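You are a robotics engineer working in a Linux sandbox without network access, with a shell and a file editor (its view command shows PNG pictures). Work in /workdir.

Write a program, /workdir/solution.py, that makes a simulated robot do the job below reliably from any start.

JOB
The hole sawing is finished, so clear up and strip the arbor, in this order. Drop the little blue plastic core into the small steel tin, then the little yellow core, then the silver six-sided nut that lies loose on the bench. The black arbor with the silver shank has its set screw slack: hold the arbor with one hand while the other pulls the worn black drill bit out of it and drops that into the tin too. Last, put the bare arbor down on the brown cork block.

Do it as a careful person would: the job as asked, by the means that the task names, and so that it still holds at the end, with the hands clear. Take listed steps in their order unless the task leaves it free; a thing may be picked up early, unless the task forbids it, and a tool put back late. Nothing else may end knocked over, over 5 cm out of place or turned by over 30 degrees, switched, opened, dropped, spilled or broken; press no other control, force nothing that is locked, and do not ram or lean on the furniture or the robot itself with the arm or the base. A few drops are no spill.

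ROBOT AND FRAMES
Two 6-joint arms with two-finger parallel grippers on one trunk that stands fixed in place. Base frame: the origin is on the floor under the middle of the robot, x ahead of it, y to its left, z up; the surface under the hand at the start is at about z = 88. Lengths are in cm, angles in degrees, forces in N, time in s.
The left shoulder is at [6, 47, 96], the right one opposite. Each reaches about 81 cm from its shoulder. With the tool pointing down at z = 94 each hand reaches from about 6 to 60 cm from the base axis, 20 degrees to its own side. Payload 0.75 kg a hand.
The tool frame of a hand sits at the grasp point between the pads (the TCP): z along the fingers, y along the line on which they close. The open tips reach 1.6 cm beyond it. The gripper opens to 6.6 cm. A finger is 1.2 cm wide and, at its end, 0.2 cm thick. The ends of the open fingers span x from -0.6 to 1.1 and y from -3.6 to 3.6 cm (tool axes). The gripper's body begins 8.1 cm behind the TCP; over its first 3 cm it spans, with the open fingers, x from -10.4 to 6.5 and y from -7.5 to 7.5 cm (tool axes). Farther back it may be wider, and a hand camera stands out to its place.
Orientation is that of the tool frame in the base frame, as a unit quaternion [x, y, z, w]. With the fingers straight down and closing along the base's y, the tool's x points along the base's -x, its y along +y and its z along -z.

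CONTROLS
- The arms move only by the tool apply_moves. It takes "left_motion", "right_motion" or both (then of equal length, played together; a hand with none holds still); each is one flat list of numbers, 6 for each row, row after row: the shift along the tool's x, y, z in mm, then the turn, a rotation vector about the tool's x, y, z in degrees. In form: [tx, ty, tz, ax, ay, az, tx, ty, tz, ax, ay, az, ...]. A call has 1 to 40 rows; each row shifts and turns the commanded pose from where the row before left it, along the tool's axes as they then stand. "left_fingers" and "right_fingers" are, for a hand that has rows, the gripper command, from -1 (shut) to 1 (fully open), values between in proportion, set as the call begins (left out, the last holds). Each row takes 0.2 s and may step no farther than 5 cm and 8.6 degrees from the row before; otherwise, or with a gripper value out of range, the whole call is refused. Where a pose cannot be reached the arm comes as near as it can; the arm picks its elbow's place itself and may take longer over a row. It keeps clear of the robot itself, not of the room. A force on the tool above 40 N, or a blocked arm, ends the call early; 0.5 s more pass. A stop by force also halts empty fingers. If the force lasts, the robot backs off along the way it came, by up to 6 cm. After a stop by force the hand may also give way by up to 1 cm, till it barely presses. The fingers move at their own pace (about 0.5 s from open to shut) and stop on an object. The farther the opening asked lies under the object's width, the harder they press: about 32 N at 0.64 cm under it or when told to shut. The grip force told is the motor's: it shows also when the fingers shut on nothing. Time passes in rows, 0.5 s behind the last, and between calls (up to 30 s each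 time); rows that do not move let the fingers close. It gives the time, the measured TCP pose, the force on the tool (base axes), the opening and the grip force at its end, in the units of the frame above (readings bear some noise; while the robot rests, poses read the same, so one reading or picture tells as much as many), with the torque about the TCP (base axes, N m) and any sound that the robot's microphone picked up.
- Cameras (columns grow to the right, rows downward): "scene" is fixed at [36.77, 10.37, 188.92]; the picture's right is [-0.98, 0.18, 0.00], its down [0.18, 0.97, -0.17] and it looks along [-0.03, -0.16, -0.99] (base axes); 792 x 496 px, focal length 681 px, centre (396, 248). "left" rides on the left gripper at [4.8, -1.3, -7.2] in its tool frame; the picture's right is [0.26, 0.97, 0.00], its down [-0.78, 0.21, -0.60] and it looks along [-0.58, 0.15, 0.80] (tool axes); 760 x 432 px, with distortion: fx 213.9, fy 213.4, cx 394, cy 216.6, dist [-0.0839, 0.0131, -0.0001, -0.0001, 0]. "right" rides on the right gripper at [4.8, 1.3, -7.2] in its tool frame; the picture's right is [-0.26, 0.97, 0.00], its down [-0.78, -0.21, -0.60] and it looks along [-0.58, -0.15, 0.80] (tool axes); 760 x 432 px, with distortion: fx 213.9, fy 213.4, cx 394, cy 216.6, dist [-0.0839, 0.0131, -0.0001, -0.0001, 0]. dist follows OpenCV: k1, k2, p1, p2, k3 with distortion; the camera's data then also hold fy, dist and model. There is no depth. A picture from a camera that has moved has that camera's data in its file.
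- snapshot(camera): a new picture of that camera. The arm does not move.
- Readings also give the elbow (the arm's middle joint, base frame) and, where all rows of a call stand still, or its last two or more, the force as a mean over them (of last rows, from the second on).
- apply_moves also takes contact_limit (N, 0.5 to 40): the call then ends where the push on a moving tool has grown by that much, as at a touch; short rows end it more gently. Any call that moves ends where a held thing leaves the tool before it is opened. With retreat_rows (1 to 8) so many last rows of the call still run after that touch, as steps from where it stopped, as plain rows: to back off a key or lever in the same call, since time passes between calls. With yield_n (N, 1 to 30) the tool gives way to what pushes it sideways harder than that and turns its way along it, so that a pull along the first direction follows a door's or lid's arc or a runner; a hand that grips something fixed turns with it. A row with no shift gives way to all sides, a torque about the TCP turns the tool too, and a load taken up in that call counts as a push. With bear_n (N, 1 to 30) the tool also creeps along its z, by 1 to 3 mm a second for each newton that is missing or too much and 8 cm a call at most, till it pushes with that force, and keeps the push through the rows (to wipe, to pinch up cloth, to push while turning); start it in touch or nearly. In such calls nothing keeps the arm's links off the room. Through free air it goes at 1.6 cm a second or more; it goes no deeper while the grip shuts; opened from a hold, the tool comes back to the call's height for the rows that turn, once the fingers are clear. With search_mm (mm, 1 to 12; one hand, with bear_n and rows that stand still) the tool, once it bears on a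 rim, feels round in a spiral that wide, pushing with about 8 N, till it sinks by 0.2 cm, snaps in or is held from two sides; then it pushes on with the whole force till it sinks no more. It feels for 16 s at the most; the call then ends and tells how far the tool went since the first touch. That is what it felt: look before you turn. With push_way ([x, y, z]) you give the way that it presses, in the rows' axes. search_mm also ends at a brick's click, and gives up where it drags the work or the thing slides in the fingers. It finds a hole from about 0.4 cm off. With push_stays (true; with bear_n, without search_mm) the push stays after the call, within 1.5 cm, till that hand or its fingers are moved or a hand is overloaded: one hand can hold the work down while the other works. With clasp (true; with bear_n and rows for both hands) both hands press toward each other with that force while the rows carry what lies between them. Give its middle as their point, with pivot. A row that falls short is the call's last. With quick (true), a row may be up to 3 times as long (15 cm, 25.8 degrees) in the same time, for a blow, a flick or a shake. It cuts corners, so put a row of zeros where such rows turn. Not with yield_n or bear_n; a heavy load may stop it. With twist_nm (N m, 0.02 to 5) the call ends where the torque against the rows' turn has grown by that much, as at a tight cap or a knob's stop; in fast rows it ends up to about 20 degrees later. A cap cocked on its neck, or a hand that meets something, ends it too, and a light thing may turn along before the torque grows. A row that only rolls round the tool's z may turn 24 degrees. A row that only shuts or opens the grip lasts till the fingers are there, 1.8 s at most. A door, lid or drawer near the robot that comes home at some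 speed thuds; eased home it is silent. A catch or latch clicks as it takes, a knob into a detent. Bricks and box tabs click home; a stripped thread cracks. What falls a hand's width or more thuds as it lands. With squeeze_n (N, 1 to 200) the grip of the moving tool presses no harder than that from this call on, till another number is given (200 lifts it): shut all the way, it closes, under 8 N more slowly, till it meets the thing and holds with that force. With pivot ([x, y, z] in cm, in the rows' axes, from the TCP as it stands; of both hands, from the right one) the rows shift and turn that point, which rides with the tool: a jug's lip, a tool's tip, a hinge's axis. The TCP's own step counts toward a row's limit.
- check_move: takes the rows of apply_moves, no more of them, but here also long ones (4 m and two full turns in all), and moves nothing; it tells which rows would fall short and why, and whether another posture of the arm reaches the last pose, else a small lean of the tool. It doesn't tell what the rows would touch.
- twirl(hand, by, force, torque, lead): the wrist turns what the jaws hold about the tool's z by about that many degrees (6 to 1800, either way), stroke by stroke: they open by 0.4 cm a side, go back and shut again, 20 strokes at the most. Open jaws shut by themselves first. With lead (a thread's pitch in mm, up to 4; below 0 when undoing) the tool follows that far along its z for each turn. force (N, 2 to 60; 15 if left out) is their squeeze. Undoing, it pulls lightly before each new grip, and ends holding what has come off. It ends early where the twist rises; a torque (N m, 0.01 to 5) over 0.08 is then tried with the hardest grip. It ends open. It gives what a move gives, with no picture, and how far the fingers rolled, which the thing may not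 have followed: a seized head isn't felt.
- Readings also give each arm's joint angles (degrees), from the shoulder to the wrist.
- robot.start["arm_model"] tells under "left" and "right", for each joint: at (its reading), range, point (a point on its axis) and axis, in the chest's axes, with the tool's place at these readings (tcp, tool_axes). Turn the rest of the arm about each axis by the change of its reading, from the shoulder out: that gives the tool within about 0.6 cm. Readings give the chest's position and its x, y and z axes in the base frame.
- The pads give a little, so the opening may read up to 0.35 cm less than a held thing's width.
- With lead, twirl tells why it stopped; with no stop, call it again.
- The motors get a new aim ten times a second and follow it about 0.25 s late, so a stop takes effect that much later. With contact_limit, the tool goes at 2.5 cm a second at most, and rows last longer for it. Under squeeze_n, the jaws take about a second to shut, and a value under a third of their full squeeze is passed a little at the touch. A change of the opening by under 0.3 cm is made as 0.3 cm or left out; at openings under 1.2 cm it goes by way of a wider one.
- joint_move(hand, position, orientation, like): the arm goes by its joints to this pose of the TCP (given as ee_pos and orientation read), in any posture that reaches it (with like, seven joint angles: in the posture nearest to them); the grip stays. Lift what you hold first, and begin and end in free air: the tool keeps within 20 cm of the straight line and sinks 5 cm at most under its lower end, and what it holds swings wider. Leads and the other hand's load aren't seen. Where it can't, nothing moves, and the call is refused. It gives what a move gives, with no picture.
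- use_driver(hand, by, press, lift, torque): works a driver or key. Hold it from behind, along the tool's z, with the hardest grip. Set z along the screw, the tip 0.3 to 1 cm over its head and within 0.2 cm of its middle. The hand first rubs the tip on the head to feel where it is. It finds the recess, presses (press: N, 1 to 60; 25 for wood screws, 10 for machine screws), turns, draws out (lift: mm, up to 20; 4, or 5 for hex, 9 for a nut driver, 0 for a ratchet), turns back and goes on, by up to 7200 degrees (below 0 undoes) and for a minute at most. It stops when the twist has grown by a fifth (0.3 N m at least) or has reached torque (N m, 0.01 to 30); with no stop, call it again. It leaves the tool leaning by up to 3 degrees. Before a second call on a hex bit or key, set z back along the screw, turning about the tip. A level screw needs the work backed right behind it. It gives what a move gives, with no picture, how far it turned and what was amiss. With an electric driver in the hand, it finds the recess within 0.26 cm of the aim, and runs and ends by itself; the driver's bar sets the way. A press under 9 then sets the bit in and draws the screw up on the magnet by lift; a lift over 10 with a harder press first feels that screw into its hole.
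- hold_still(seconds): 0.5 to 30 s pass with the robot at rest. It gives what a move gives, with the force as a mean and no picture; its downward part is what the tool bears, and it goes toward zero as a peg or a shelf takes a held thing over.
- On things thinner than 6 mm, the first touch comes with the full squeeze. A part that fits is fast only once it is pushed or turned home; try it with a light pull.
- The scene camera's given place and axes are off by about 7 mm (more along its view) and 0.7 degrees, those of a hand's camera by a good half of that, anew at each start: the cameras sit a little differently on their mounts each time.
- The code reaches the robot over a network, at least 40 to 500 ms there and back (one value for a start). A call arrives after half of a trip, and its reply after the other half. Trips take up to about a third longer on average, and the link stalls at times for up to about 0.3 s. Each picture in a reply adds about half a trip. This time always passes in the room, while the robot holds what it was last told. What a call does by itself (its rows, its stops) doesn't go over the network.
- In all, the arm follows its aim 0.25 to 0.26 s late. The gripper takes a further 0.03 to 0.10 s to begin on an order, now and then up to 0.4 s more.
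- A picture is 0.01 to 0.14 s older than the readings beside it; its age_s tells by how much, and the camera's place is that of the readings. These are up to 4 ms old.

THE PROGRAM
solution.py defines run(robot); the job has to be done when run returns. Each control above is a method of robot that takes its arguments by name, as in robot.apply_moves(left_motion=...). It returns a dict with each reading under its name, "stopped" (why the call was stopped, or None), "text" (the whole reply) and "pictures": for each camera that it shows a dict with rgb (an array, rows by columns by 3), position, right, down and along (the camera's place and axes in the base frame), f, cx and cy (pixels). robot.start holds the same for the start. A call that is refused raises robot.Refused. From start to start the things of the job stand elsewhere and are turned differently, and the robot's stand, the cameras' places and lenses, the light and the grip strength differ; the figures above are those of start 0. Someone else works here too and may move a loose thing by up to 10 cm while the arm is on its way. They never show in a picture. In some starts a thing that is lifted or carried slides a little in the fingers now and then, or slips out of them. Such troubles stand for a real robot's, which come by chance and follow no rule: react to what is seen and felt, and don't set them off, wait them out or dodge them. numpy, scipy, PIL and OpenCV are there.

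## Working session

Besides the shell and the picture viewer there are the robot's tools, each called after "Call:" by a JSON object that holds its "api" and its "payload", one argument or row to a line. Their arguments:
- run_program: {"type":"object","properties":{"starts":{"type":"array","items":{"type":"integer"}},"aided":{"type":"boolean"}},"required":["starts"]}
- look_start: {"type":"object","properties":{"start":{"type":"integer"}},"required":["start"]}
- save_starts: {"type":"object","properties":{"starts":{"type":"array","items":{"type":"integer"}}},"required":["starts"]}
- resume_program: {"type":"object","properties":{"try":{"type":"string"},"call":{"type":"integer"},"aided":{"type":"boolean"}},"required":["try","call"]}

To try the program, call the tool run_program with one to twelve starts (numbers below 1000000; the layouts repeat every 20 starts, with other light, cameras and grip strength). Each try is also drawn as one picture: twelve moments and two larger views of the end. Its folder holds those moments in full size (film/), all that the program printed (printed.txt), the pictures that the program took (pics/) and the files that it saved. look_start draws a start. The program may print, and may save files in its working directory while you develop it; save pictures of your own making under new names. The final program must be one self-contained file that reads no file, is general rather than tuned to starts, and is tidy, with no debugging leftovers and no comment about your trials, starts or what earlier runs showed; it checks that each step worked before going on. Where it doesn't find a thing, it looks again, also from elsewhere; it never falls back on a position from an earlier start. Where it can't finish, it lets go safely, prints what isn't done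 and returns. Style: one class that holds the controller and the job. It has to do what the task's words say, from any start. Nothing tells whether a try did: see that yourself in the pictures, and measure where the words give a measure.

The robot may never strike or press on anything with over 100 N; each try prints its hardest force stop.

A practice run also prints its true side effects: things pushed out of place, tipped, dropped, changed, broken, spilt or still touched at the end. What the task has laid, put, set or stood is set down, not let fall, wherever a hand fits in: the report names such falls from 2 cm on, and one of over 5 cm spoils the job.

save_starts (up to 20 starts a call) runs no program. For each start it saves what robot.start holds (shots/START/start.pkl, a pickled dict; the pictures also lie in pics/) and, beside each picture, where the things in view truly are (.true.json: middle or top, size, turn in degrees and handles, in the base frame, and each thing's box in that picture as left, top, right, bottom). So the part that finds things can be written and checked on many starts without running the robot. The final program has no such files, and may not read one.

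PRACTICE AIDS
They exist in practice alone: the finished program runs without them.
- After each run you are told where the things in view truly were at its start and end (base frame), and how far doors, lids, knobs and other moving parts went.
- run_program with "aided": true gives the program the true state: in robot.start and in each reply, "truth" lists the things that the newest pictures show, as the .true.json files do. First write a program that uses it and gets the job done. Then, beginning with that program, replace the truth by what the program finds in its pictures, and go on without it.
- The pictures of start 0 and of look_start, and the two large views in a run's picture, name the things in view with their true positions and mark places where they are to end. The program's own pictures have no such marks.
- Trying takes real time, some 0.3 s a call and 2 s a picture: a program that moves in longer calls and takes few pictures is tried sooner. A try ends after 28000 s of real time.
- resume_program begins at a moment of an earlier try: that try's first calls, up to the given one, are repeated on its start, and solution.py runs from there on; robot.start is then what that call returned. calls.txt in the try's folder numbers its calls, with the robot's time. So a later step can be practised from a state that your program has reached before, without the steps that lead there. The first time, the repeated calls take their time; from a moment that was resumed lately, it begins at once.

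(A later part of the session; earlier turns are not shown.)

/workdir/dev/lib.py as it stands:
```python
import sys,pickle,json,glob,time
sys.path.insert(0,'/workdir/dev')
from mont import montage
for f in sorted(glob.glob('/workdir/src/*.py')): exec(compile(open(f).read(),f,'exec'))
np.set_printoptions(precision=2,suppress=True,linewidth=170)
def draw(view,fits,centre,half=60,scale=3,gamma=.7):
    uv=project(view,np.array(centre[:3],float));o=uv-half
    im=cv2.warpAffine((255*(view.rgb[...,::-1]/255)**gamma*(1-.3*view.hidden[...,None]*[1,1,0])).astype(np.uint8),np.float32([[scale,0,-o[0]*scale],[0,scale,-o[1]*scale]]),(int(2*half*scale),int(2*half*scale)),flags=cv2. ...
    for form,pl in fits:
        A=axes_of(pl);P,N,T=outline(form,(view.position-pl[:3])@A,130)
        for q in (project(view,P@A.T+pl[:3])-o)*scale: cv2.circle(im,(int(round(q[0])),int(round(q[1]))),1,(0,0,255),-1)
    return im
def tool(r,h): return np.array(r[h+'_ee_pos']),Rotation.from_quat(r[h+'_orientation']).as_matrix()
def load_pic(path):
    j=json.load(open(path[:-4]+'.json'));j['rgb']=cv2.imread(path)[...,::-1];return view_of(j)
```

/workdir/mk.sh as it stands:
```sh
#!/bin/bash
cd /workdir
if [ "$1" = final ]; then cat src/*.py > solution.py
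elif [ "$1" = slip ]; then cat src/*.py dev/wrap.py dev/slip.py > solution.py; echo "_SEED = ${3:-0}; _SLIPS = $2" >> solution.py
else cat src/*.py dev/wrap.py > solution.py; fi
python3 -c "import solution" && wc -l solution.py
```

```bash
cd /workdir && sed -n 330,800p src/d_job.py
```

```text
        points = carried(self.load_points(side)[::5], positions, axes) - self.shift
        costs = (self.cost(side, positions, axes, 5.0) + excess(-free, -6.5, 2.5)
                 + excess(-map_value(self.scene.free, points).min(-1), -3.5, 2)
                 + excess(-map_value(depth_in(self.scene.extent), shifted(places, -self.shift)), -13, 8)
                 + 0.01 * length(positions - self.pose(side)[0])
                 + 0.1 * length((axes - self.pose(side)[1]).reshape(-1, 9)))
        if next_cost:
            costs += next_cost(places)
        return positions[np.argmin(costs)], axes[np.argmin(costs)]

    def best_release(self, side, tin):
        """From where to drop the load: the tool's offset from the rim's middle, and its axes."""
        load = self.arms[side].load
        choices = grid(range(0, 360, 10), range(-65, 66, 5), [-1.0, -0.3, 0.5])
        axes = facing(choices[:, 0], choices[:, 1])
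        outward = unit((tin[:3] - SHOULDERS[side]) * [1, 1, 0])
        costs = 0.25 * choices[:, 2] + ((choices[:, 1] - 15) / 70) ** 2
        if load.name == "bit":
            # Slanted and with its foot at the far wall, so that it falls to lie across the tin.
            along = unit(self.low_end(side, axes) - axes @ load.position)
            slant = np.degrees(np.arccos(-along[:, 2]))
            toward = unit(along * [1, 1, 0])
            offsets = 2.4 * toward + (choices[:, 2:] - 2.2) * UP - self.low_end(side, axes)
            costs += ((slant - 20) / 12) ** 2 + excess(slant, 35, 3) + 0.5 * (1 - toward @ outward)
        else:
            # Side by side in the near half, which leaves room for the bit's foot.
            aside = {"blue core": 0.9, "yellow core": -0.9}.get(load.name, 0) * np.cross(UP, outward)
            offsets = aside - 0.7 * outward + choices[:, 2:] * UP - axes @ load.position
        costs += (self.cost(side, tin[:3] + offsets, axes, self.reply[side + "_width"] + 1.2)
                  + 0.7 * strain(side, tin[:3] + offsets + 4 * UP, axes))
        return offsets[np.argmin(costs)], axes[np.argmin(costs)]

    # ------------------------------------------------------------ looking

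    def known(self, name):
        if name not in self.places:
            self.places[name] = self.find(name)
        return self.places[name]

    def find(self, name):
        """Where a thing lies, as seen from above or else by a hand."""
        for _ in range(2):
            place = self.survey(name)
            if place is None and name in self.left_over_tin:
                raise InterruptedError(f"the {name} is not on the bench after all")
            if place is None and any(arm.load for arm in self.arms.values()):
                for side in SIDES:
                    self.withdraw(side)
                raise InterruptedError(f"an arm may have hidden the {name}")
            if place is None:
                place = self.look_around(name)
            if place is not None:
                return place
        raise RuntimeError(f"the {name} is nowhere to be seen")

    def survey(self, name):
        """Clears the scene camera's view, maps the bench and looks for a thing on it."""
        for side in sorted(SIDES, key=lambda hand: bool(self.arms[hand].load)):
            self.stand_aside(side)
        view = view_of(self.robot.snapshot(camera="scene")["pictures"]["scene"])
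        for side in SIDES:
            self.hide_arm(view, side)
        take_wood_colour(view, (48, 0), 18)
        self.first_view = self.first_view or view
        seen, extent, clutter = read_bench(view)
        if self.scene:
            extent, clutter = extent | self.scene.extent, np.where(seen, clutter, self.scene.clutter)
        self.scene = SimpleNamespace(view=view, extent=extent, clutter=clutter, others=[])
        for other in TARGETS:
            place = self.track(view, other)
            if place is not None:
                self.places[other] = place
                clutter |= footprint(view, other, shifted(place, -self.shift))
        if name in TARGETS:
            place = self.places.get(name)
        else:
            place, _ = self.best_seen(view, name, 0.05, self.shift)
            if place is not None:
                whole = "arbor with bit" if name == "arbor" else name
                clutter = clutter & ~widen(footprint(view, whole, shifted(place, -self.shift)), 0.8)
        self.scene.clutter = clutter
        self.scene.free = depth_in(extent & ~clutter)
        self.room = depth_in(~(clutter & extent)) - depth_in(clutter & extent)
        return place

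    def track(self, view, name):
        """The place of the tin or the cork, looked for first where it stood."""
        if name in self.places:
            form, last = SHAPES[name], shifted(self.places[name], -self.shift)
            if not sample(view, at_place(form.corners, last)[None])[1].all():
                return self.places[name]
            place, score = search(view, name, last, 2.3, rests_near(name, last), 0.05, 0.75)
            if score > 0.55:
                return shifted(place, self.shift)
        place, _ = self.best_seen(view, name, 0.05, self.shift)
        return self.places.get(name) if place is None else place

    def best_seen(self, view, name, doubt, shift):
        """The likeliest place of a thing in a view, passing over those that proved wrong."""
        fits = []
        if name != "tin" and "tin" in self.places:
            hide(view, at_place(TIN_WALL, self.places["tin"]) - shift, 1)
        if name not in TARGETS and "cork block" in self.places:
            cork = self.places["cork block"]
            if name == "arbor":
                rests = [(height + CORK_HEIGHT, pitch, yaws) for height, pitch, yaws in SHAPES[name].rests]
                place, score = search(view, name, cork[:3] - shift, 4.0, rests, doubt)
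                if all(abs((place[:3] + shift - cork[:3]) @ axes_of(cork))[:2] < [5.5, 3.1]):
                    fits.append((place, score))
            hide(view, at_place(SHAPES["cork block"].corners, cork) - shift, 1)
        hands = {"tin": ["right"], "cork block": ["left"]}.get(name, SIDES)
        ranked = []
        for place, score in fits + find_all(view, name, widen(self.scene.extent, 1), doubt):
            misses = sum(what == name and length((at - place)[:2]) < 1.5 for what, at in self.misses)
            distance = min(length(place[:3] - SHOULDERS[hand]) for hand in hands)
            score *= 1 - ramp(distance - (3 if name == "tin" else 0), 70.5, 76)
            self.scene.others.append((name, place))
            if (name == "bit" or name in self.left_over_tin) and self.was_there(name, shifted(place, shift - self.shift), doubt):
                continue
            if score > SURE and misses < (2 if name in self.left_over_tin else 3):
                ranked.append((shifted(place, shift), score * 0.6 ** misses))
        return max(ranked, key=lambda fit: fit[1], default=(None, 0))

    def was_there(self, name, place, doubt):
        """Whether the first view from above already showed such an outline at a place."""
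        steps = np.linspace(-3, 3, 21) * doubt
        places = place + grid(steps, steps, [0], [0], [0], [0])
        return contrast(self.first_view, SHAPES[name], places, 0.15).max() > 0.4

    def look_around(self, name):
        """Looks for a thing with the empty hands, from above the bench."""
        best = (None, 0)
        for side, outward in (("right", -1), ("left", 1)):
            for x, y, yaw in ((30, 30, 20), (42, 28, 0), (36, 16, 35), (28, 4, 60)):
                if best[1] > 0.7:
                    break
                self.travel(side, np.array([x, outward * y, BENCH + 16]), facing(-outward * yaw, 0), FULL_OPENING)
                view = self.hand_view(side, np.array([x + 8, outward * y]))
                best = max(best, self.best_seen(view, name, 0.8, np.zeros(3)), key=lambda fit: fit[1])
            self.stand_aside(side)
        return best[0]

    def hide_arm(self, view, side):
        position, axes = self.pose(side)
        hand = np.r_[finger_points(self.reply[side + "_width"]), HAND_BODY, self.load_points(side)]
        wrist, elbow = position - HAND * axes[:, 2], np.array(self.reply[side + "_elbow"])
        link = grid([-4, 4], [-4, 4], [0])
        hide(view, np.r_[carried(hand[::2], position, axes), link + wrist] - self.shift, 14)
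        hide(view, np.r_[link + wrist, link + elbow] - self.shift, 14)

    def hand_view(self, side, near, reply=None):
        """A picture from a hand, its camera's place set right by where the fingertips show."""
        arm, opening = self.arms[side], self.reply[side + "_width"]
        view = view_of((reply or self.robot.snapshot(camera=side))["pictures"][side])
        take_wood_colour(view, near, 10)
        own = SimpleNamespace(**{**vars(view), "position": arm.camera[0], "axes": arm.camera[1]})
        if not arm.load and opening > FULL_OPENING - 0.2:
            arm.mounts.append(fit_fingers(own, FULL_OPENING))
        best = sorted(arm.mounts, key=lambda fit: -fit[1])[:3]
        offset = np.median([fit[0] for fit in best if fit[1] > max(best[0][1] - 0.05, 0.6)] or [np.zeros(3)], 0)
        own.position = own.position - offset
        view.position = view.position - self.pose(side)[1] @ offset
        for first in range(len(FINGER) - 1):
            for part in finger_parts(opening, first, first + 1):
                hide(own, part)
        if arm.load:
            for corners, _ in SHAPES[arm.load.name].parts:
                hide(own, carried(corners, arm.load.position, arm.load.axes), 8)
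        take_wood_colour(view, near, 10)
        return view

    def confirm(self, side, name, near):
        """The first look with a hand at what the scene camera saw."""
        seen_at = shifted(near, -self.shift)
        place = self.sight(self.hand_view(side, near), name, near, 4.2, rests_near(name, near), 0.8, 0)
        if place is None:
            self.places.pop(name, None)
            self.misses.append((name, seen_at))
            raise InterruptedError(f"the {side} hand does not see the {name} where it was")
        self.misses += [(what, at) for what, at in self.scene.others
                        if what == name and length((at - seen_at)[:2]) > 3]
        self.scene.others = [entry for entry in self.scene.others if entry[0] != name]
        change = (place - near)[:3] * [1, 1, 0]
        if name not in TARGETS and length(self.shift + change) < 3.5:
            self.shift = self.shift + change
            for other in self.places.keys() - {name}:
                self.places[other] = shifted(self.places[other], change)
        return place

    def follow(self, side, name, near, radius=1.2):
        """Another look at a thing from nearer by."""
        view = self.hand_view(side, near)
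        grazing = unit(view.position - near[:3])[2] < 0.26
        if name in TARGETS and (grazing or in_sight(view, SHAPES[name], near) < 0.4):
            return near
        held = name == "arbor with bit"
        upright = name == "tin" or name.endswith("core") and abs(near[4]) < 45
        pitch = near[4] if held else min((rest[1] for rest in SHAPES[name].rests), key=lambda it: abs(it - near[4]))
        rests = [(near[2] - BENCH, pitch, near[3] + np.array([0] if upright else [-8, -4, 0, 4, 8]))]
        place = self.sight(view, name, near, radius, rests, 0.25 if name == "bit" else 0.8, 0 if held else 0.75)
        if place is None:
            raise InterruptedError(f"the {side} hand has lost sight of the {name}")
        return place

    def sight(self, view, name, near, radius, rests, doubt, trust):
        place, score = search(view, name, near, radius, rests, doubt, trust)
        if score < SURE or abs(place[2] - near[2]) > 2.5 * doubt or length((place - near)[:2]) > 1.2 * radius + 1.2:
            return None
        self.places[name] = place
        return place

    # ------------------------------------------------------------ moving

    def pose(self, side):
        return (np.array(self.reply[side + "_ee_pos"], float),
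                Rotation.from_quat(self.reply[side + "_orientation"]).as_matrix())

    def check_loads(self, needed):
        """Notes what has slipped out of the fingers."""
        for side, arm in self.arms.items():
            if arm.load and self.reply[side + "_width"] < 0.6 * SHAPES[arm.load.name].widths[0]:
                name, place = arm.load.name, self.load_place(side)
                arm.load = None
                print(f"The {name} slipped out of the {side} hand.")
                if "tin" in self.places and length((place - self.places["tin"])[:2]) < TIN_RADIUS + 2:
                    self.left_over_tin.add(name)
        if needed and not self.arms[needed].load:
            raise InterruptedError(f"the {needed} hand is empty")

    def send(self, side, rows, opening=None):
        arm = self.arms[side]
        arm.parked, loaded = False, bool(arm.load)
        order = {side + "_motion": [float(number) for number in np.ravel(rows)]}
        if opening is not None:
            order[side + "_fingers"] = float(np.clip(2 * opening / FULL_OPENING - 1, -1, 1))
        self.reply = self.robot.apply_moves(**order)
        stopped = self.reply["stopped"]
        if stopped:
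            arm.command = self.pose(side)
            self.reply = self.robot.hold_still(seconds=1.0)
        self.check_loads(side if loaded else None)
        if stopped:
            raise InterruptedError(stopped)

    def set_fingers(self, side, opening):
        self.send(side, np.zeros((3, 6)), opening)
        return self.reply[side + "_width"]

    def move(self, side, poses, step=2.2, opening=None, start=None):
        """Runs the tool through the poses, leading each joint by what it is known to lag."""
        arm, each = self.arms[side], np.arange(6)
        began = joints = joints_for(side, *self.pose(side))
        pose, command = start or self.pose(side), arm.command
        if start:
            joints = joints_for(side, *start)
        lead, rising, rows = wrap(joints_for(side, *command) - joints), np.zeros(6, int), []
        asked = np.zeros(6, bool)
        for goal in poses:
            for aim in joints_for(side, *glide(side, pose, goal, step)):
                change = wrap(aim - joints)
                moves = abs(change) > 0.06
                if not start:
                    rising, asked = np.where(moves, change > 0, rising), asked | moves
                    lead = np.where(moves, arm.leads[rising, each], lead)
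                joints = np.where(moves, aim, joints)
                following = pose_for(side, aim + lead)
                rows += rows_between(command, following)
                command = following
            pose = goal
        rows.append(np.zeros(6))
        for first in range(0, len(rows), 40):
            self.send(side, rows[first:first + 40], opening)
        arm.command = command
        if not start:
            ended = joints_for(side, *self.pose(side))
            lag = np.clip(wrap(joints_for(side, *command) - ended), -4, 4)
            way = 2 * rising - 1
            learned = asked & ((wrap(ended - began) * way > 0.1) | ((lag - lead) * way > 0))
            arm.leads[rising[learned], each[learned]] = lag[learned]

    def reach(self, side, position, axes, opening=None, leeway=0.2):
        for _ in range(2):
            self.move(side, [(position, axes)], 1.5, opening)
            if length(self.pose(side)[0] - position) < leeway:
                break

    def touch(self, side, position, axes, beyond):
        """Lowers the tool in small steps, to so far beyond a pose, or till it stops following."""
        self.reach(side, position + (0.5 + beyond / 4) * UP, axes)
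        aim, _ = self.pose(side)
        for _ in range(14):
            height = self.pose(side)[0][2]
            if height < position[2] - beyond + 0.12 or height - aim[2] > np.clip(height - position[2], 0.3, 0.9):
                break
            self.move(side, [(aim - 0.25 * UP, axes)], start=(aim, axes))
            aim = aim - 0.25 * UP

    def travel(self, side, position, axes, opening=None):
        """Backs off along the tool, crosses above what lies on the bench, and comes in again."""
        load = self.arms[side].load
        for height in (LOW, HIGH) if load and load.name == "arbor" else (HIGH,):
            ends = [(at - facing_to[:, 2] * max(BENCH + height - self.lowest(side, at, facing_to), 0)
                     / max(-facing_to[2, 2], 0.5), facing_to) for at, facing_to in (self.pose(side), (position, axes))]
            positions, turns = glide(side, *ends, 2.2)
            positions += np.maximum(BENCH + height - self.lowest(side, positions, turns), 0)[:, None] * UP
            points = carried(np.r_[self.load_points(side), HAND_BODY], positions, turns)
            if height == HIGH or self.clearance(points).min() > 0.5:
                break
        self.move(side, [ends[0], *zip(positions, turns), (position, axes)], 2.5, opening)

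    def stand_aside(self, side):
        """Takes a hand out of the way: off the bench if it is empty, else to its own side of it."""
        arm = self.arms[side]
        if arm.parked:
            return
        if arm.load:
            outward = 1 if side == "left" else -1
            self.travel(side, *self.free_spot(side, LOW, lambda places: excess(-outward * places[:, 1], -15, 4) + 0.03 * places[:, 0]))
        else:
            position, axes = PARKS[side]
            self.travel(side, position, axes)
            self.reply = self.robot.joint_move(hand=side, position=position.tolist(),
                                               orientation=Rotation.from_matrix(axes).as_quat().tolist())
            arm.command = position, axes
        arm.parked = True


def run(robot):
    Job(robot).work()
```

```bash
cd /workdir && export OMP_NUM_THREADS=1 && ls runs | tail -30 && python3 dev/summ.py 017 | cut -c1-220 | head -120; cat dev/wrap.py; cat dev/summ.py
```

```text
011_start19
012_start14
012_start21
012_start22
012_start23
012_start31
012_start35
013_start40
013_start41
013_start42
013_start43
013_start44
014_start45
014_start46
014_start47
014_start48
014_start49
014_start50
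015_start51
015_start52
015_start53
015_start54
015_start55
015_start57
016_start52
017_start42
017_start50
017_start52
017_start55
017_start58
017_start42 end t=1192 calls 527  F32 bit r0.6 z3.5 arbor r58.9 z-88.1 relays 0 min {'blue ': 0.82, 'tin': 0.62, 'yelloe': 0.84, 'nut': 0.85, 'arbor': 0.08, 'arbor bit': 0.53, 'bit': 0.63}
  FORCED SLIP arbor left [32.14, 17.67, 95.48] 0.0
  STOP 148 forced slip
  !! drop_in_tin the left hand is empty | STOP 148 forced slip
  FORCED SLIP bit right [46.96, -22.07, 102.85] 0.0
  STOP 154 forced slip
  !! drop_in_tin the right hand is empty | STOP 154 forced slip
  !! take_hold the fingers did not close on the bit | 169 t=288 take_hold right bit Fmax 15
  203 t=351 look_around arbor Fmax 0
  225 t=408 look_around arbor Fmax 0
  247 t=462 look_around arbor Fmax 0
  259 t=492 look_around arbor Fmax 0
  281 t=546 look_around arbor Fmax 0
  303 t=601 look_around arbor Fmax 0
  323 best_grip right arbor   -> [ 70.7 -20.5  90.5] yaw 29 lean 40 strain 1.74 crowd 3.26
  !! confirm the right hand does not see the arbor where it was |    325 sight arbor 0.08 like 0.93 [ 74.1 -21.2  89.3 218.3 -
  329 t=670 look_around arbor Fmax 0
  349 best_grip right arbor   -> [ 71.2 -20.4  90.2] yaw 27 lean 40 strain 3.28 crowd 2.62
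  !! confirm the right hand does not see the arbor where it was |    351 sight arbor 0.12 like 0.75 [ 74.  -17.4  90.1 199.7  
  355 t=739 look_around arbor Fmax 0
  375 best_grip right arbor   -> [ 71.2 -20.4  90.2] yaw 29 lean 40 strain 3.67 crowd 2.65
  !! confirm the right hand does not see the arbor where it was |    377 sight arbor 0.14 like 0.75 [ 73.5 -18.1  90.3 191.6  
  381 t=808 look_around arbor Fmax 0
  403 t=862 look_around arbor Fmax 0
  423 best_grip right arbor   -> [ 71.1 -20.3  90.3] yaw 29 lean 40 strain 3.07 crowd 2.58
  !! confirm the right hand does not see the arbor where it was |    425 sight arbor 0.13 like 0.75 [ 74.1 -17.6  90.1 195.7  
  429 t=930 look_around arbor Fmax 0
  449 best_grip right arbor   -> [ 70.9 -20.5  90.3] yaw 28 lean 40 strain 2.30 crowd 2.79
  !! confirm the right hand does not see the arbor where it was |    451 sight arbor 0.11 like 0.90 [ 74.2 -22.1  89.5 228.3  
  455 t=1000 look_around arbor Fmax 0
  475 best_grip right arbor   -> [ 71.2 -20.5  90.3] yaw 29 lean 40 strain 3.21 crowd 2.56
  !! confirm the right hand does not see the arbor where it was |    477 sight arbor 0.14 like 0.75 [ 73.7 -17.8  90.4 188.7  
  481 t=1069 look_around arbor Fmax 0
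  503 t=1124 look_around arbor Fmax 0
  523 best_grip right arbor   -> [ 71.1 -20.2  90.3] yaw 28 lean 40 strain 3.10 crowd 2.74
  !! confirm the right hand does not see the arbor where it was |    525 sight arbor 0.13 like 0.75 [ 74.  -17.5  90.2 194.2  
017_start50 end t=305 calls 189  F27 bit r0.1 z3.5 arbor r0.8 z2.8 relays 0 min {'blue ': 0.83, 'tin': 0.66, 'yelloe': 0.89, 'nut': 0.68, 'arbor': 0.51, 'arbor bit': 0.7, 'bit': 0.69, 'cork ': 0.83}
  FORCED SLIP arbor left [42.2, 15.35, 94.81] 0.0
  STOP 117 forced slip
  !! drop_in_tin the left hand is empty | STOP 117 forced slip
  FORCED SLIP bit right [45.74, -20.54, 103.77] 0.0
  STOP 123 forced slip
  !! drop_in_tin the right hand is empty | STOP 123 forced slip
  127 best_grip right bit   -> [ 48.1 -18.1  89.6] yaw 49 lean 20 strain 0.00 crowd 2.72
  129 best_grip right bit   -> [ 47.9 -18.2  90.1] yaw 47 lean 30 strain 0.00 crowd 1.85
017_start52 end t=405 calls 206  F33 bit r0.6 z3.5 arbor r1.2 z2.8 relays 0 min {'blue ': 0.83, 'tin': 0.68, 'yelloe': 0.84, 'nut': 0.84, 'arbor': 0.67, 'arbor bit': 0.69, 'bit': 0.66, 'cork ': 0.83}
  86 best_grip left arbor   -> [44.9 -3.3 90.1] yaw -89 lean 40 strain 0.13 crowd 2.72
  88 best_grip left arbor   -> [44.3 -3.7 88.6] yaw -93 lean 40 strain 0.17 crowd 2.92
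  FORCED SLIP arbor left [37.2, 3.27, 95.34] 0.0
  STOP 113 forced slip
  !! drop_in_tin the left hand is empty | STOP 113 forced slip
  FORCED SLIP bit right [43.82, -28.73, 103.33] 0.0
  STOP 119 forced slip
  !! drop_in_tin the right hand is empty | STOP 119 forced slip
  STOP 138 stopped in row 1 (right hand): the force on the tool passed its limit at 46 N (the readings are from after the stop); the commanded pose is n
  !! take_hold stopped in row 1 (right hand): the force on the tool passed its limit at 46 N | STOP 138 stopped in row 1 (right hand): the force on the too
017_start55 end t=484 calls 224  F32 bit r0.1 z3.5 arbor r1.7 z2.8 relays 1 min {'blue ': 0.79, 'tin': 0.65, 'yelloe': 0.82, 'nut': 0.73, 'arbor': 0.36, 'arbor bit': 0.56, 'bit': 0.64, 'cork ': 0.72}
  33 best_grip right yellow core   -> [50.  -2.3 90. ] yaw 15 lean 30 strain 0.32 crowd 1.38
  35 best_grip right yellow core   -> [50.1 -2.3 89.7] yaw 0 lean 45 strain 0.10 crowd 1.32
  45 best_release right   -> [ 61.6 -17.5  95.4] yaw 60 lean 45 strain 0.00 crowd 1.23
  86 best_grip right arbor   -> [55.1 -4.2 90.1] yaw 89 lean 40 strain 2.38 crowd 2.62
  88 best_grip right arbor   -> [55.1 -4.4 89.7] yaw 89 lean 40 strain 1.41 crowd 2.45
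  FORCED SLIP arbor left [42.09, 14.79, 95.62] 0.0
  STOP 140 forced slip
  !! drop_in_tin the left hand is empty | STOP 140 forced slip
  FORCED SLIP bit right [49.67, -15.22, 100.09] 0.0
  STOP 146 forced slip
  !! drop_in_tin the right hand is empty | STOP 146 forced slip
  !! follow the left hand has lost sight of the arbor | 187 sight arbor 0.36 like 0.85 [ 40.4  20.   89.4 278.2  -8.4   0.1] d [-0.1  0.  -0.1] err [ 0.1 -0.5  0.1]
017_start58 end t=460 calls 261  F28 bit r0.1 z3.5 arbor r0.1 z2.8 relays 1 min {'blue ': 0.78, 'tin': 0.73, 'yelloe': 0.85, 'nut': 0.68, 'arbor': 0.34, 'arbor bit': 0.62, 'bit': 0.51, 'cork ': 0.54}
  FORCED SLIP arbor left [42.84, 7.38, 95.2] 0.0
  STOP 149 forced slip
  !! drop_in_tin the left hand is empty | STOP 149 forced slip
  FORCED SLIP bit right [42.7, -25.4, 102.91] 0.0
  STOP 155 forced slip
  !! drop_in_tin the right hand is empty | STOP 155 forced slip
  !! confirm the left hand does not see the arbor where it was |    191 sight arbor 0.34 like 0.81 [ 31.6   9.7  90.1 247.5  
  !! confirm the left hand does not see the arbor where it was |    197 sight arbor 0.38 like 0.89 [ 31.9  10.5  89.4 247.7  
  !! confirm the left hand does not see the arbor where it was |    203 sight arbor 0.41 like 0.75 [ 31.8  10.4  89.6 247.6  
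  207 t=355 look_around arbor Fmax 0
  227 best_grip left arbor   -> [30.7 10.6 89.9] yaw 66 lean -0 strain 0.00 crowd 3.61
  229 best_grip left arbor   -> [32.1 10.9 89.9] yaw 67 lean -0 strain 0.00 crowd 2.72


# ================================================================ DEV
import pickle as _pk, time as _tm
np.set_printoptions(precision=1, suppress=True, linewidth=200)
_TN = {'tin': 'small tin', 'nut': 'arbor nut', 'arbor': 'drill arbor', 'arbor with bit': 'drill arbor', 'cork block': 'sanding block', 'bit': 'worn pilot drill bit'}
class _Rob:
    def __init__(s, r): s._r = r; s.start = r.start; s.Refused = r.Refused; s.truth = []; s.n = 0; s.fmax = 0
    def __getattr__(s, k):
        def f(**a):
            r = getattr(s._r, k)(**a); s.n += 1
            if k == 'snapshot':
                s.truth = r.get('truth', [])
                _T.update({t['name']: (t['centre'], t.get('tilt')) for t in s.truth if 'centre' in t})
            else:
                s.fmax = max([s.fmax] + [length(np.array(r[h + '_wrist_force'])) for h in SIDES])
                if r['stopped']: _log('STOP', s.n, r['stopped'][:200])
            return r
        return f
_F = open('dev.txt', 'w'); _S = []; _T = {}
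def _log(*a): print(*a, file=_F, flush=True)
_search = search
_J = None; _IN = [0]
def _err(name, pl):
    c = [np.array(t['centre']) for t in _J.robot.truth if t['name'] == _TN.get(name, 'plastic core offcut')]
    return min((pl[:3] - x for x in c), key=length) - UP * {'tin': 3, 'cork block': 1.5, 'nut': .35}.get(name, 0) if c else ''
def search(view, name, spot, radius, rests, doubt, trust=0.0):
    pl, sc = _search(view, name, spot, radius, rests, doubt, trust)
    if _IN[0]:
        _log(f'   {_J.robot.n} sight {name} {sc:.2f} like {likeness(view, name, pl):.2f}', pl, 'd', pl[:3] - spot[:3], 'err', _err(name, pl))
        _S.append(dict(n=_J.robot.n, name=name, spot=spot, radius=radius, rests=rests, place=pl, score=sc,
                       view=dict(vars(view), rgb=cv2.imencode('.png', np.uint8(view.rgb + .5))[1], hidden=np.packbits(view.hidden > 0))))
    return pl, sc
_fa = find_all
_LAST = {}
def find_all(view, name, area, doubt):
    r = _fa(view, name, area, doubt)
    if name in ('tin', 'cork block') and r and name in _LAST and length(_LAST[name] - r[0][0][:3]) < 1: return r
    if r: _LAST[name] = r[0][0][:3]
    _log(f'   {_J.robot.n} all {name}', [(f'{s:.2f}', np.round(p[:2]).astype(int).tolist()) for p, s in r[:4]], 'err', _err(name, r[0][0]) if r else ''); return r
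def _wrap(k):
    f = getattr(Job, k)
    def g(s, *a, **kw):
        _IN[0] += k == 'sight'
        if k not in ('sight', 'confirm', 'follow'): _log(s.robot.n, 't=%.0f' % s.reply['t'], k, *[x for x in a if isinstance(x, str)], 'Fmax %.0f' % s.robot.fmax); s.robot.fmax = 0
        try: r = f(s, *a, **kw)
        except InterruptedError as e:
            if not getattr(e, 'seen', 0): _log('!!', k, e); e.seen = 1
            raise
        finally: _IN[0] -= k == 'sight'
        if k in ('best_grip', 'best_release', 'free_spot'):
            p, A = r; p = p + (a[1][:3] if k == 'best_release' else 0)
            _log('   ->', p, 'yaw %.0f lean %.0f' % (np.degrees(np.arctan2(-A[0, 1], A[1, 1])), np.degrees(np.arcsin(-A[2, 0]))), 'strain %.2f crowd %.2f' % (strain(a[0], p, A), s.crowding(a[0], p, A, 4.0)))
        if k in ('take_hold', 'touch'): _log('   at', s.pose(a[0])[0], 'w', s.reply[a[0] + '_width'], s.arms[a[0]].load.position if s.arms[a[0]].load else a[1])
        return r
    setattr(Job, k, g)
for _k in 'sight confirm follow pick best_grip best_release free_spot take_hold touch set_down drop_in_tin grip_bit draw_bit lay_on_cork survey look_around let_go'.split(): _wrap(_k)
_L = []; _M = open('moves.txt', 'w'); _mv = Job.move
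def _move(s, side, poses, *a, **kw):
    j0 = joints_for(side, *s.pose(side))
    try: _mv(s, side, poses, *a, **kw)
    finally:
        p, A = s.pose(side); j1 = joints_for(side, p, A)
        _L.append(dict(n=s.robot.n, side=side, j0=j0, j1=j1, aim=joints_for(side, *poses[-1]), lag=wrap(joints_for(side, *s.arms[side].command) - j1), load=s.arms[side].load and s.arms[side].load.name, poses=len(poses), touch=bool(kw.get('start')), p=p, A=A))
        print(s.robot.n, side, 'goal', poses[-1][0], 'off', np.round(p - poses[-1][0], 2).tolist(), 'ang %.1f' % np.degrees(Rotation.from_matrix(A.T @ poses[-1][1]).magnitude()), 'cmd', s.arms[side].command[0] - p, 'F', np.array(s.reply[side + '_wrist_force']), 'w', s.reply[side + '_width'], 'touch' if kw.get('start') else '', file=_M, flush=True)
Job.move = _move
def run(robot):
    global _J
    _J = Job(_Rob(robot))
    try: _J.work()
    finally: _pk.dump(_S, open('sights.pkl', 'wb')); _pk.dump(_L, open('lags.pkl', 'wb')); _log('end t=%.0f calls %d' % (_J.reply['t'], _J.robot.n), 'mounts', {h: [round(float(f[1]), 2) for f in _J.arms[h].mounts] for h in SIDES}, [_T.get(n) for n in ('small tin', 'worn pilot drill bit', 'sanding block', 'drill arbor')])
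import sys,glob,re,ast,numpy as np
for pre in sys.argv[1:]:
  for d in sorted(glob.glob(f'/workdir/runs/{pre}*')):
    L=open(d+'/dev.txt').read().split('\n');sc={};out=[];fm=0
    for i,l in enumerate(L):
        m=re.match(r'\s+(\d+) sight (.*?) (-?\d\.\d\d) like',l)
        if m: sc.setdefault(m[2],[]).append(float(m[3]))
        m=re.search(r'Fmax (\d+)',l)
        if m: fm=max(fm,int(m[1]))
        if l.startswith('!!'): out.append('  '+l[:90]+' | '+(L[i-1].strip()[:110] if 'sight' in l else L[i-1][:60]))
        if l.startswith(('STOP','FORCED')) or 'look_around' in l: out.append('  '+l[:150])
        m=re.search(r'strain (\S+) crowd (\S+)',l)
        if m and (float(m[1])>1.3 or float(m[2])>1.0): out.append('  '+' '.join(L[i-1].split()[:1]+L[i-1].split()[2:-2])+l)
    e=[l for l in L if l.startswith('end')]
    fin=''
    if e:
        try:
            T=ast.literal_eval(e[0][e[0].index('}')+2:]);b=np.array(T[1][0])-T[0][0];a=np.array(T[3][0])-T[2][0]
            fin=f'bit r{np.hypot(*b[:2]):.1f} z{b[2]+3:.1f} arbor r{np.hypot(*a[:2]):.1f} z{a[2]:.1f}'
        except Exception as x: fin='?'
    print(d.split('/')[-1],e[0].split('mounts')[0] if e else 'NO END',f'F{fm}',fin,'relays',sum(' set_down' in l for l in L)-1,'min',{k[:5]+k[10:]:min(v) for k,v in sc.items()})
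    print('\n'.join(out)) if out else 0
```

```bash
cd /workdir && ./mk.sh && cat dev/slip.py && cat dev/ends.py
```

```text
1308 solution.py


# ---- forced slips (dev only)
_run0 = run
def run(robot):
    rng = np.random.default_rng(int(abs(robot.start['left_ee_pos'][0] * 100 + robot.start['right_ee_pos'][1] * 7700)) + _SEED)
    plan = {n: int(rng.integers(0, k)) for n, (k, p) in _SLIPS.items() if rng.random() < p}
    if '_MODES' in globals(): plan.update(_MODES[min(_MODES, key=lambda k: abs(k - robot.start['left_ee_pos'][0] - robot.start['right_ee_pos'][1]))] if isinstance(_MODES, dict) else _MODES[int(rng.integers(len(_MODES)))])
    _log('PLAN', plan); anyside = []
    _db = Job.draw_bit
    def db(s):
        if plan.pop('arbor@draw', 0): plan['arbor'] = 0; anyside.append(1)
        if plan.pop('bit@draw', 0): plan['bit'] = 0
        r = _db(s)
        if plan.pop('arbor@after', 0): plan['arbor'] = 0
        return r
    Job.draw_bit = db
    def fake(k, name):
        f = getattr(Job, k)
        def g(s, *a):
            if name in plan:
                plan[name] -= 1
                if plan[name] < 0:
                    del plan[name]; t = rng.uniform(0, 7); d = rng.uniform(4, 10) * np.r_[np.cos(t), np.sin(t), 0]
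                    s.places[name] = shifted(s.places[name], d); _log('FORCED MOVE', name, d)
            return f(s, *a)
        setattr(Job, k, g)
    fake('drop_in_tin', 'tin'); fake('lay_on_cork', 'cork block')
    class R:
        start, Refused = robot.start, robot.Refused
        def __getattr__(s, k): return getattr(robot, k)
        def apply_moves(s, **a):
            side = 'left' if 'left_motion' in a else 'right'
            for h in SIDES:
                ld = _J.arms[h].load
                if ld and ld.name in plan and (h == side or anyside or _J.arms['right'].load is None):
                    plan[ld.name] -= 1
                    if plan[ld.name] < 0:
                        del plan[ld.name]
                        rows = a[side + '_motion']; n = max(1, int(len(rows) // 6 * rng.uniform(.2, 1)))
                        robot.apply_moves(**dict(a, **{side + '_motion': rows[:6 * n]})); _J.robot.n += 2
                        robot.apply_moves(**{h + '_motion': [0.] * 24, h + '_fingers': 2 * (_J.reply[h + '_width'] + 1.6) / 6.6 - 1})
                        r = robot.apply_moves(**{h + '_motion': [0.] * 24, h + '_fingers': -1})
                        _log('FORCED SLIP', ld.name, h, r[h + '_ee_pos'], r[h + '_width'])
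                        return dict(r, stopped='forced slip')
            return robot.apply_moves(**a)
    _run0(R())
# crops of tin and cork from the last scene picture of each run
import sys,glob,json,cv2,numpy as np
sys.path.insert(0,'/workdir/dev')
from lib import *
ims=[];L=[]
for pre in sys.argv[1:]:
  for d in sorted(glob.glob(f'/workdir/runs/{pre}*')):
    f=sorted(glob.glob(d+'/pics/*scene.png'),key=lambda x:int(x.split('/')[-1].split('_')[0]))[-1]
    v=load_pic(f);take_wood_colour(v,(48,0),18);seen,ext,cl=read_bench(v)
    for n,half in (('tin',36),('cork block',54)):
        r=[p for p,s in find_all(v,n,ext,0.05) if min(length(p[:3]-SHOULDERS[h]) for h in SIDES)<76]
        if r: ims.append(draw(v,[],r[0],half,110/half,0.9));L.append(d.split('/')[-1][4:])
montage(ims,6,labels=L)
```

```bash
cd /workdir && ls runs/017_start42 runs/017_start42/film; tail -1 runs/017_start42/dev.txt; sed -n '/draw_bit/,/look_around/p' runs/017_start42/dev.txt | cut -c1-200 | head -50
```

```text
runs/017_start42:
calls.txt
dev.txt
film
film.png
lags.pkl
moves.txt
pics
printed.txt
sights.pkl
solution.py

runs/017_start42/film:
00_0s.png
01_78s.png
02_175s.png
03_353s.png
04_462s.png
05_580s.png
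06_708s.png
07_810s.png
08_915s.png
09_1000s.png
10_1072s.png
11_1193s.png
end t=1192 calls 527 mounts {'left': [0.96, 0.6, 0.95, 0.92, 0.96, 0.76, 0.95, 0.92, 0.96, 0.76, 0.95, 0.92, 0.96, 0.79, 0.95, 0.92, 0.96, 0.77, 0.95, 0.93, 0.96, 0.77, 0.95, 0.92, 0.96, 0.77, 0.95, 0.93, 0.96, 0.77, 0.95, 0.93, 0.96, 0.75, 0.95, 0.92, 0.96, 0.77, 0.95, 0.92, 0.96, 0.75, 0.95, 0.92, 0.96, 0.75, 0.95, 0.92, 0.95, 0.77, 0.95, 0.92, 0.96, 0.78], 'right': [0.91, 0.84, 0.89, 0.88, 0.91, 0.56, 0.71, 0.67, 0.95, 0.93, 0.93, 0.7, 0.95, 0.93, 0.94, 0.69, 0.94, 0.93, 0.95, 0.72, 0.95, 0.93, 0.95, 0.72, 0.95, 0.94, 0.95, 0.69, 0.95, 0.93, 0.94, 0.7, 0.89, 0.95, 0.93, 0.93, 0.69, 0.91, 0.94, 0.92, 0.94, 0.68, 0.92, 0.95, 0.93, 0.94, 0.71, 0.94, 0.93, 0.94, 0.71, 0.89, 0.95, 0.93, 0.94, 0.71, 0.85, 0.94, 0.93, 0.95, 0.72, 0.89, 0.95, 0.93, 0.93, 0.72, 0.94, 0.93, 0.94, 0.7, 0.89]} [([56.6, -23.5, 91.0], 0), ([56.9, -23.0, 91.5], 132), ([44.9, 15.5, 89.5], 0), ([50.7, -43.1, 1.4], 79)]
144 t=235 draw_bit Fmax 15
145 t=238 drop_in_tin right Fmax 15
145 t=238 free_spot left Fmax 0
   -> [32.  17.9 94.3] yaw -92 lean 40 strain 0.00 crowd 0.00
FORCED SLIP arbor left [32.14, 17.67, 95.48] 0.0
STOP 148 forced slip
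!! drop_in_tin the left hand is empty
149 t=246 drop_in_tin right Fmax 11
151 t=251 best_release right Fmax 11
   -> [ 56.8 -23.5  97.7] yaw -0 lean 60 strain 0.00 crowd 0.00
FORCED SLIP bit right [46.96, -22.07, 102.85] 0.0
STOP 154 forced slip
!! drop_in_tin the right hand is empty
155 t=262 survey bit Fmax 12
   158 all bit [('0.87', [49, -25]), ('0.35', [72, 6]), ('0.24', [73, 5]), ('0.12', [61, 20])] err [0.9 0.1 0. ]
158 t=268 pick right bit Fmax 12
158 t=268 best_grip right bit Fmax 0
   -> [ 46.8 -23.1  89.6] yaw -50 lean 25 strain 0.00 crowd 0.00
   160 sight bit 0.70 like 1.00 [ 49.1 -23.6  88.5 133.   -1.3   0. ] d [0.5 1.6 0.2] err [0.5 1.6 0.2]
160 t=278 best_grip right bit Fmax 8
   -> [ 47.2 -21.6  89.8] yaw -47 lean 25 strain 0.00 crowd 0.00
   162 sight bit 0.70 like 1.00 [ 48.9 -23.7  88.5 133.1  -0.5   0.1] d [-0.2 -0.1 -0.1] err [0.3 1.5 0.2]
   164 sight bit 0.63 like 1.00 [ 48.7 -23.7  88.4 133.3  -0.1   0. ] d [-0.2 -0.  -0. ] err [0.1 1.5 0.1]
164 t=282 touch right Fmax 7
   at [ 47.  -22.   90.3] w 3.16 [ 46.8 -21.7  89.7]
169 t=288 take_hold right bit Fmax 15
!! take_hold the fingers did not close on the bit
171 t=292 survey bit Fmax 8
   174 all bit [('0.85', [49, -26]), ('0.23', [73, 5]), ('0.12', [61, 20])] err [0.9 0.1 0. ]
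174 t=300 pick right bit Fmax 13
174 t=300 best_grip right bit Fmax 0
   -> [ 46.6 -21.6  89.5] yaw -52 lean 40 strain 0.00 crowd 0.00
   176 sight bit 0.78 like 1.00 [ 48.4 -23.5  88.5 132.2  -1.5   0.2] d [-0.2  0.6  0.2] err [0.4 2.1 0.2]
176 t=309 best_grip right bit Fmax 8
   -> [ 46.3 -21.2  89.7] yaw -48 lean 40 strain 0.00 crowd 0.00
   179 sight bit 0.77 like 0.90 [ 48.2 -23.8  88.4 132.6  -0.5   0. ] d [-0.1 -0.3 -0.1] err [0.2 1.8 0.1]
   181 sight bit 0.64 like 0.48 [ 48.1 -23.9  88.3 132.7  -0.5   0. ] d [-0.1 -0.1 -0.1] err [ 0.1  1.7 -0. ]
181 t=314 touch right Fmax 21
   at [ 46.1 -21.6  89.9] w 3.2 [ 46.  -21.7  89.4]
186 t=321 take_hold right bit Fmax 19
   at [ 46.1 -21.7  89.9] w 0.48 [-1.2 -0.   3.2]
188 t=324 drop_in_tin right Fmax 9
188 t=324 best_release right Fmax 0
   -> [ 55.5 -21.   98.3] yaw 170 lean -30 strain 0.00 crowd 0.00
   191 sight tin 0.67 like 1.00 [ 57.1 -22.2  95.3  -0.    0.6   0. ] d [ 0.2 -0.9  1.3] err [0.5 1.3 1.3]
   196 sight tin 0.62 like 1.00 [ 56.8 -22.5  94.9  -0.    1.   -0.2] d [-0.3 -0.3 -0.4] err [0.2 1.  0.9]
196 t=341 let_go right Fmax 26
198 t=344 survey bit Fmax 10
   201 all bit [('0.25', [73, 5]), ('0.12', [61, 20])] err [15.7 28.2 -3.2]
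201 t=351 survey arbor Fmax 12
```

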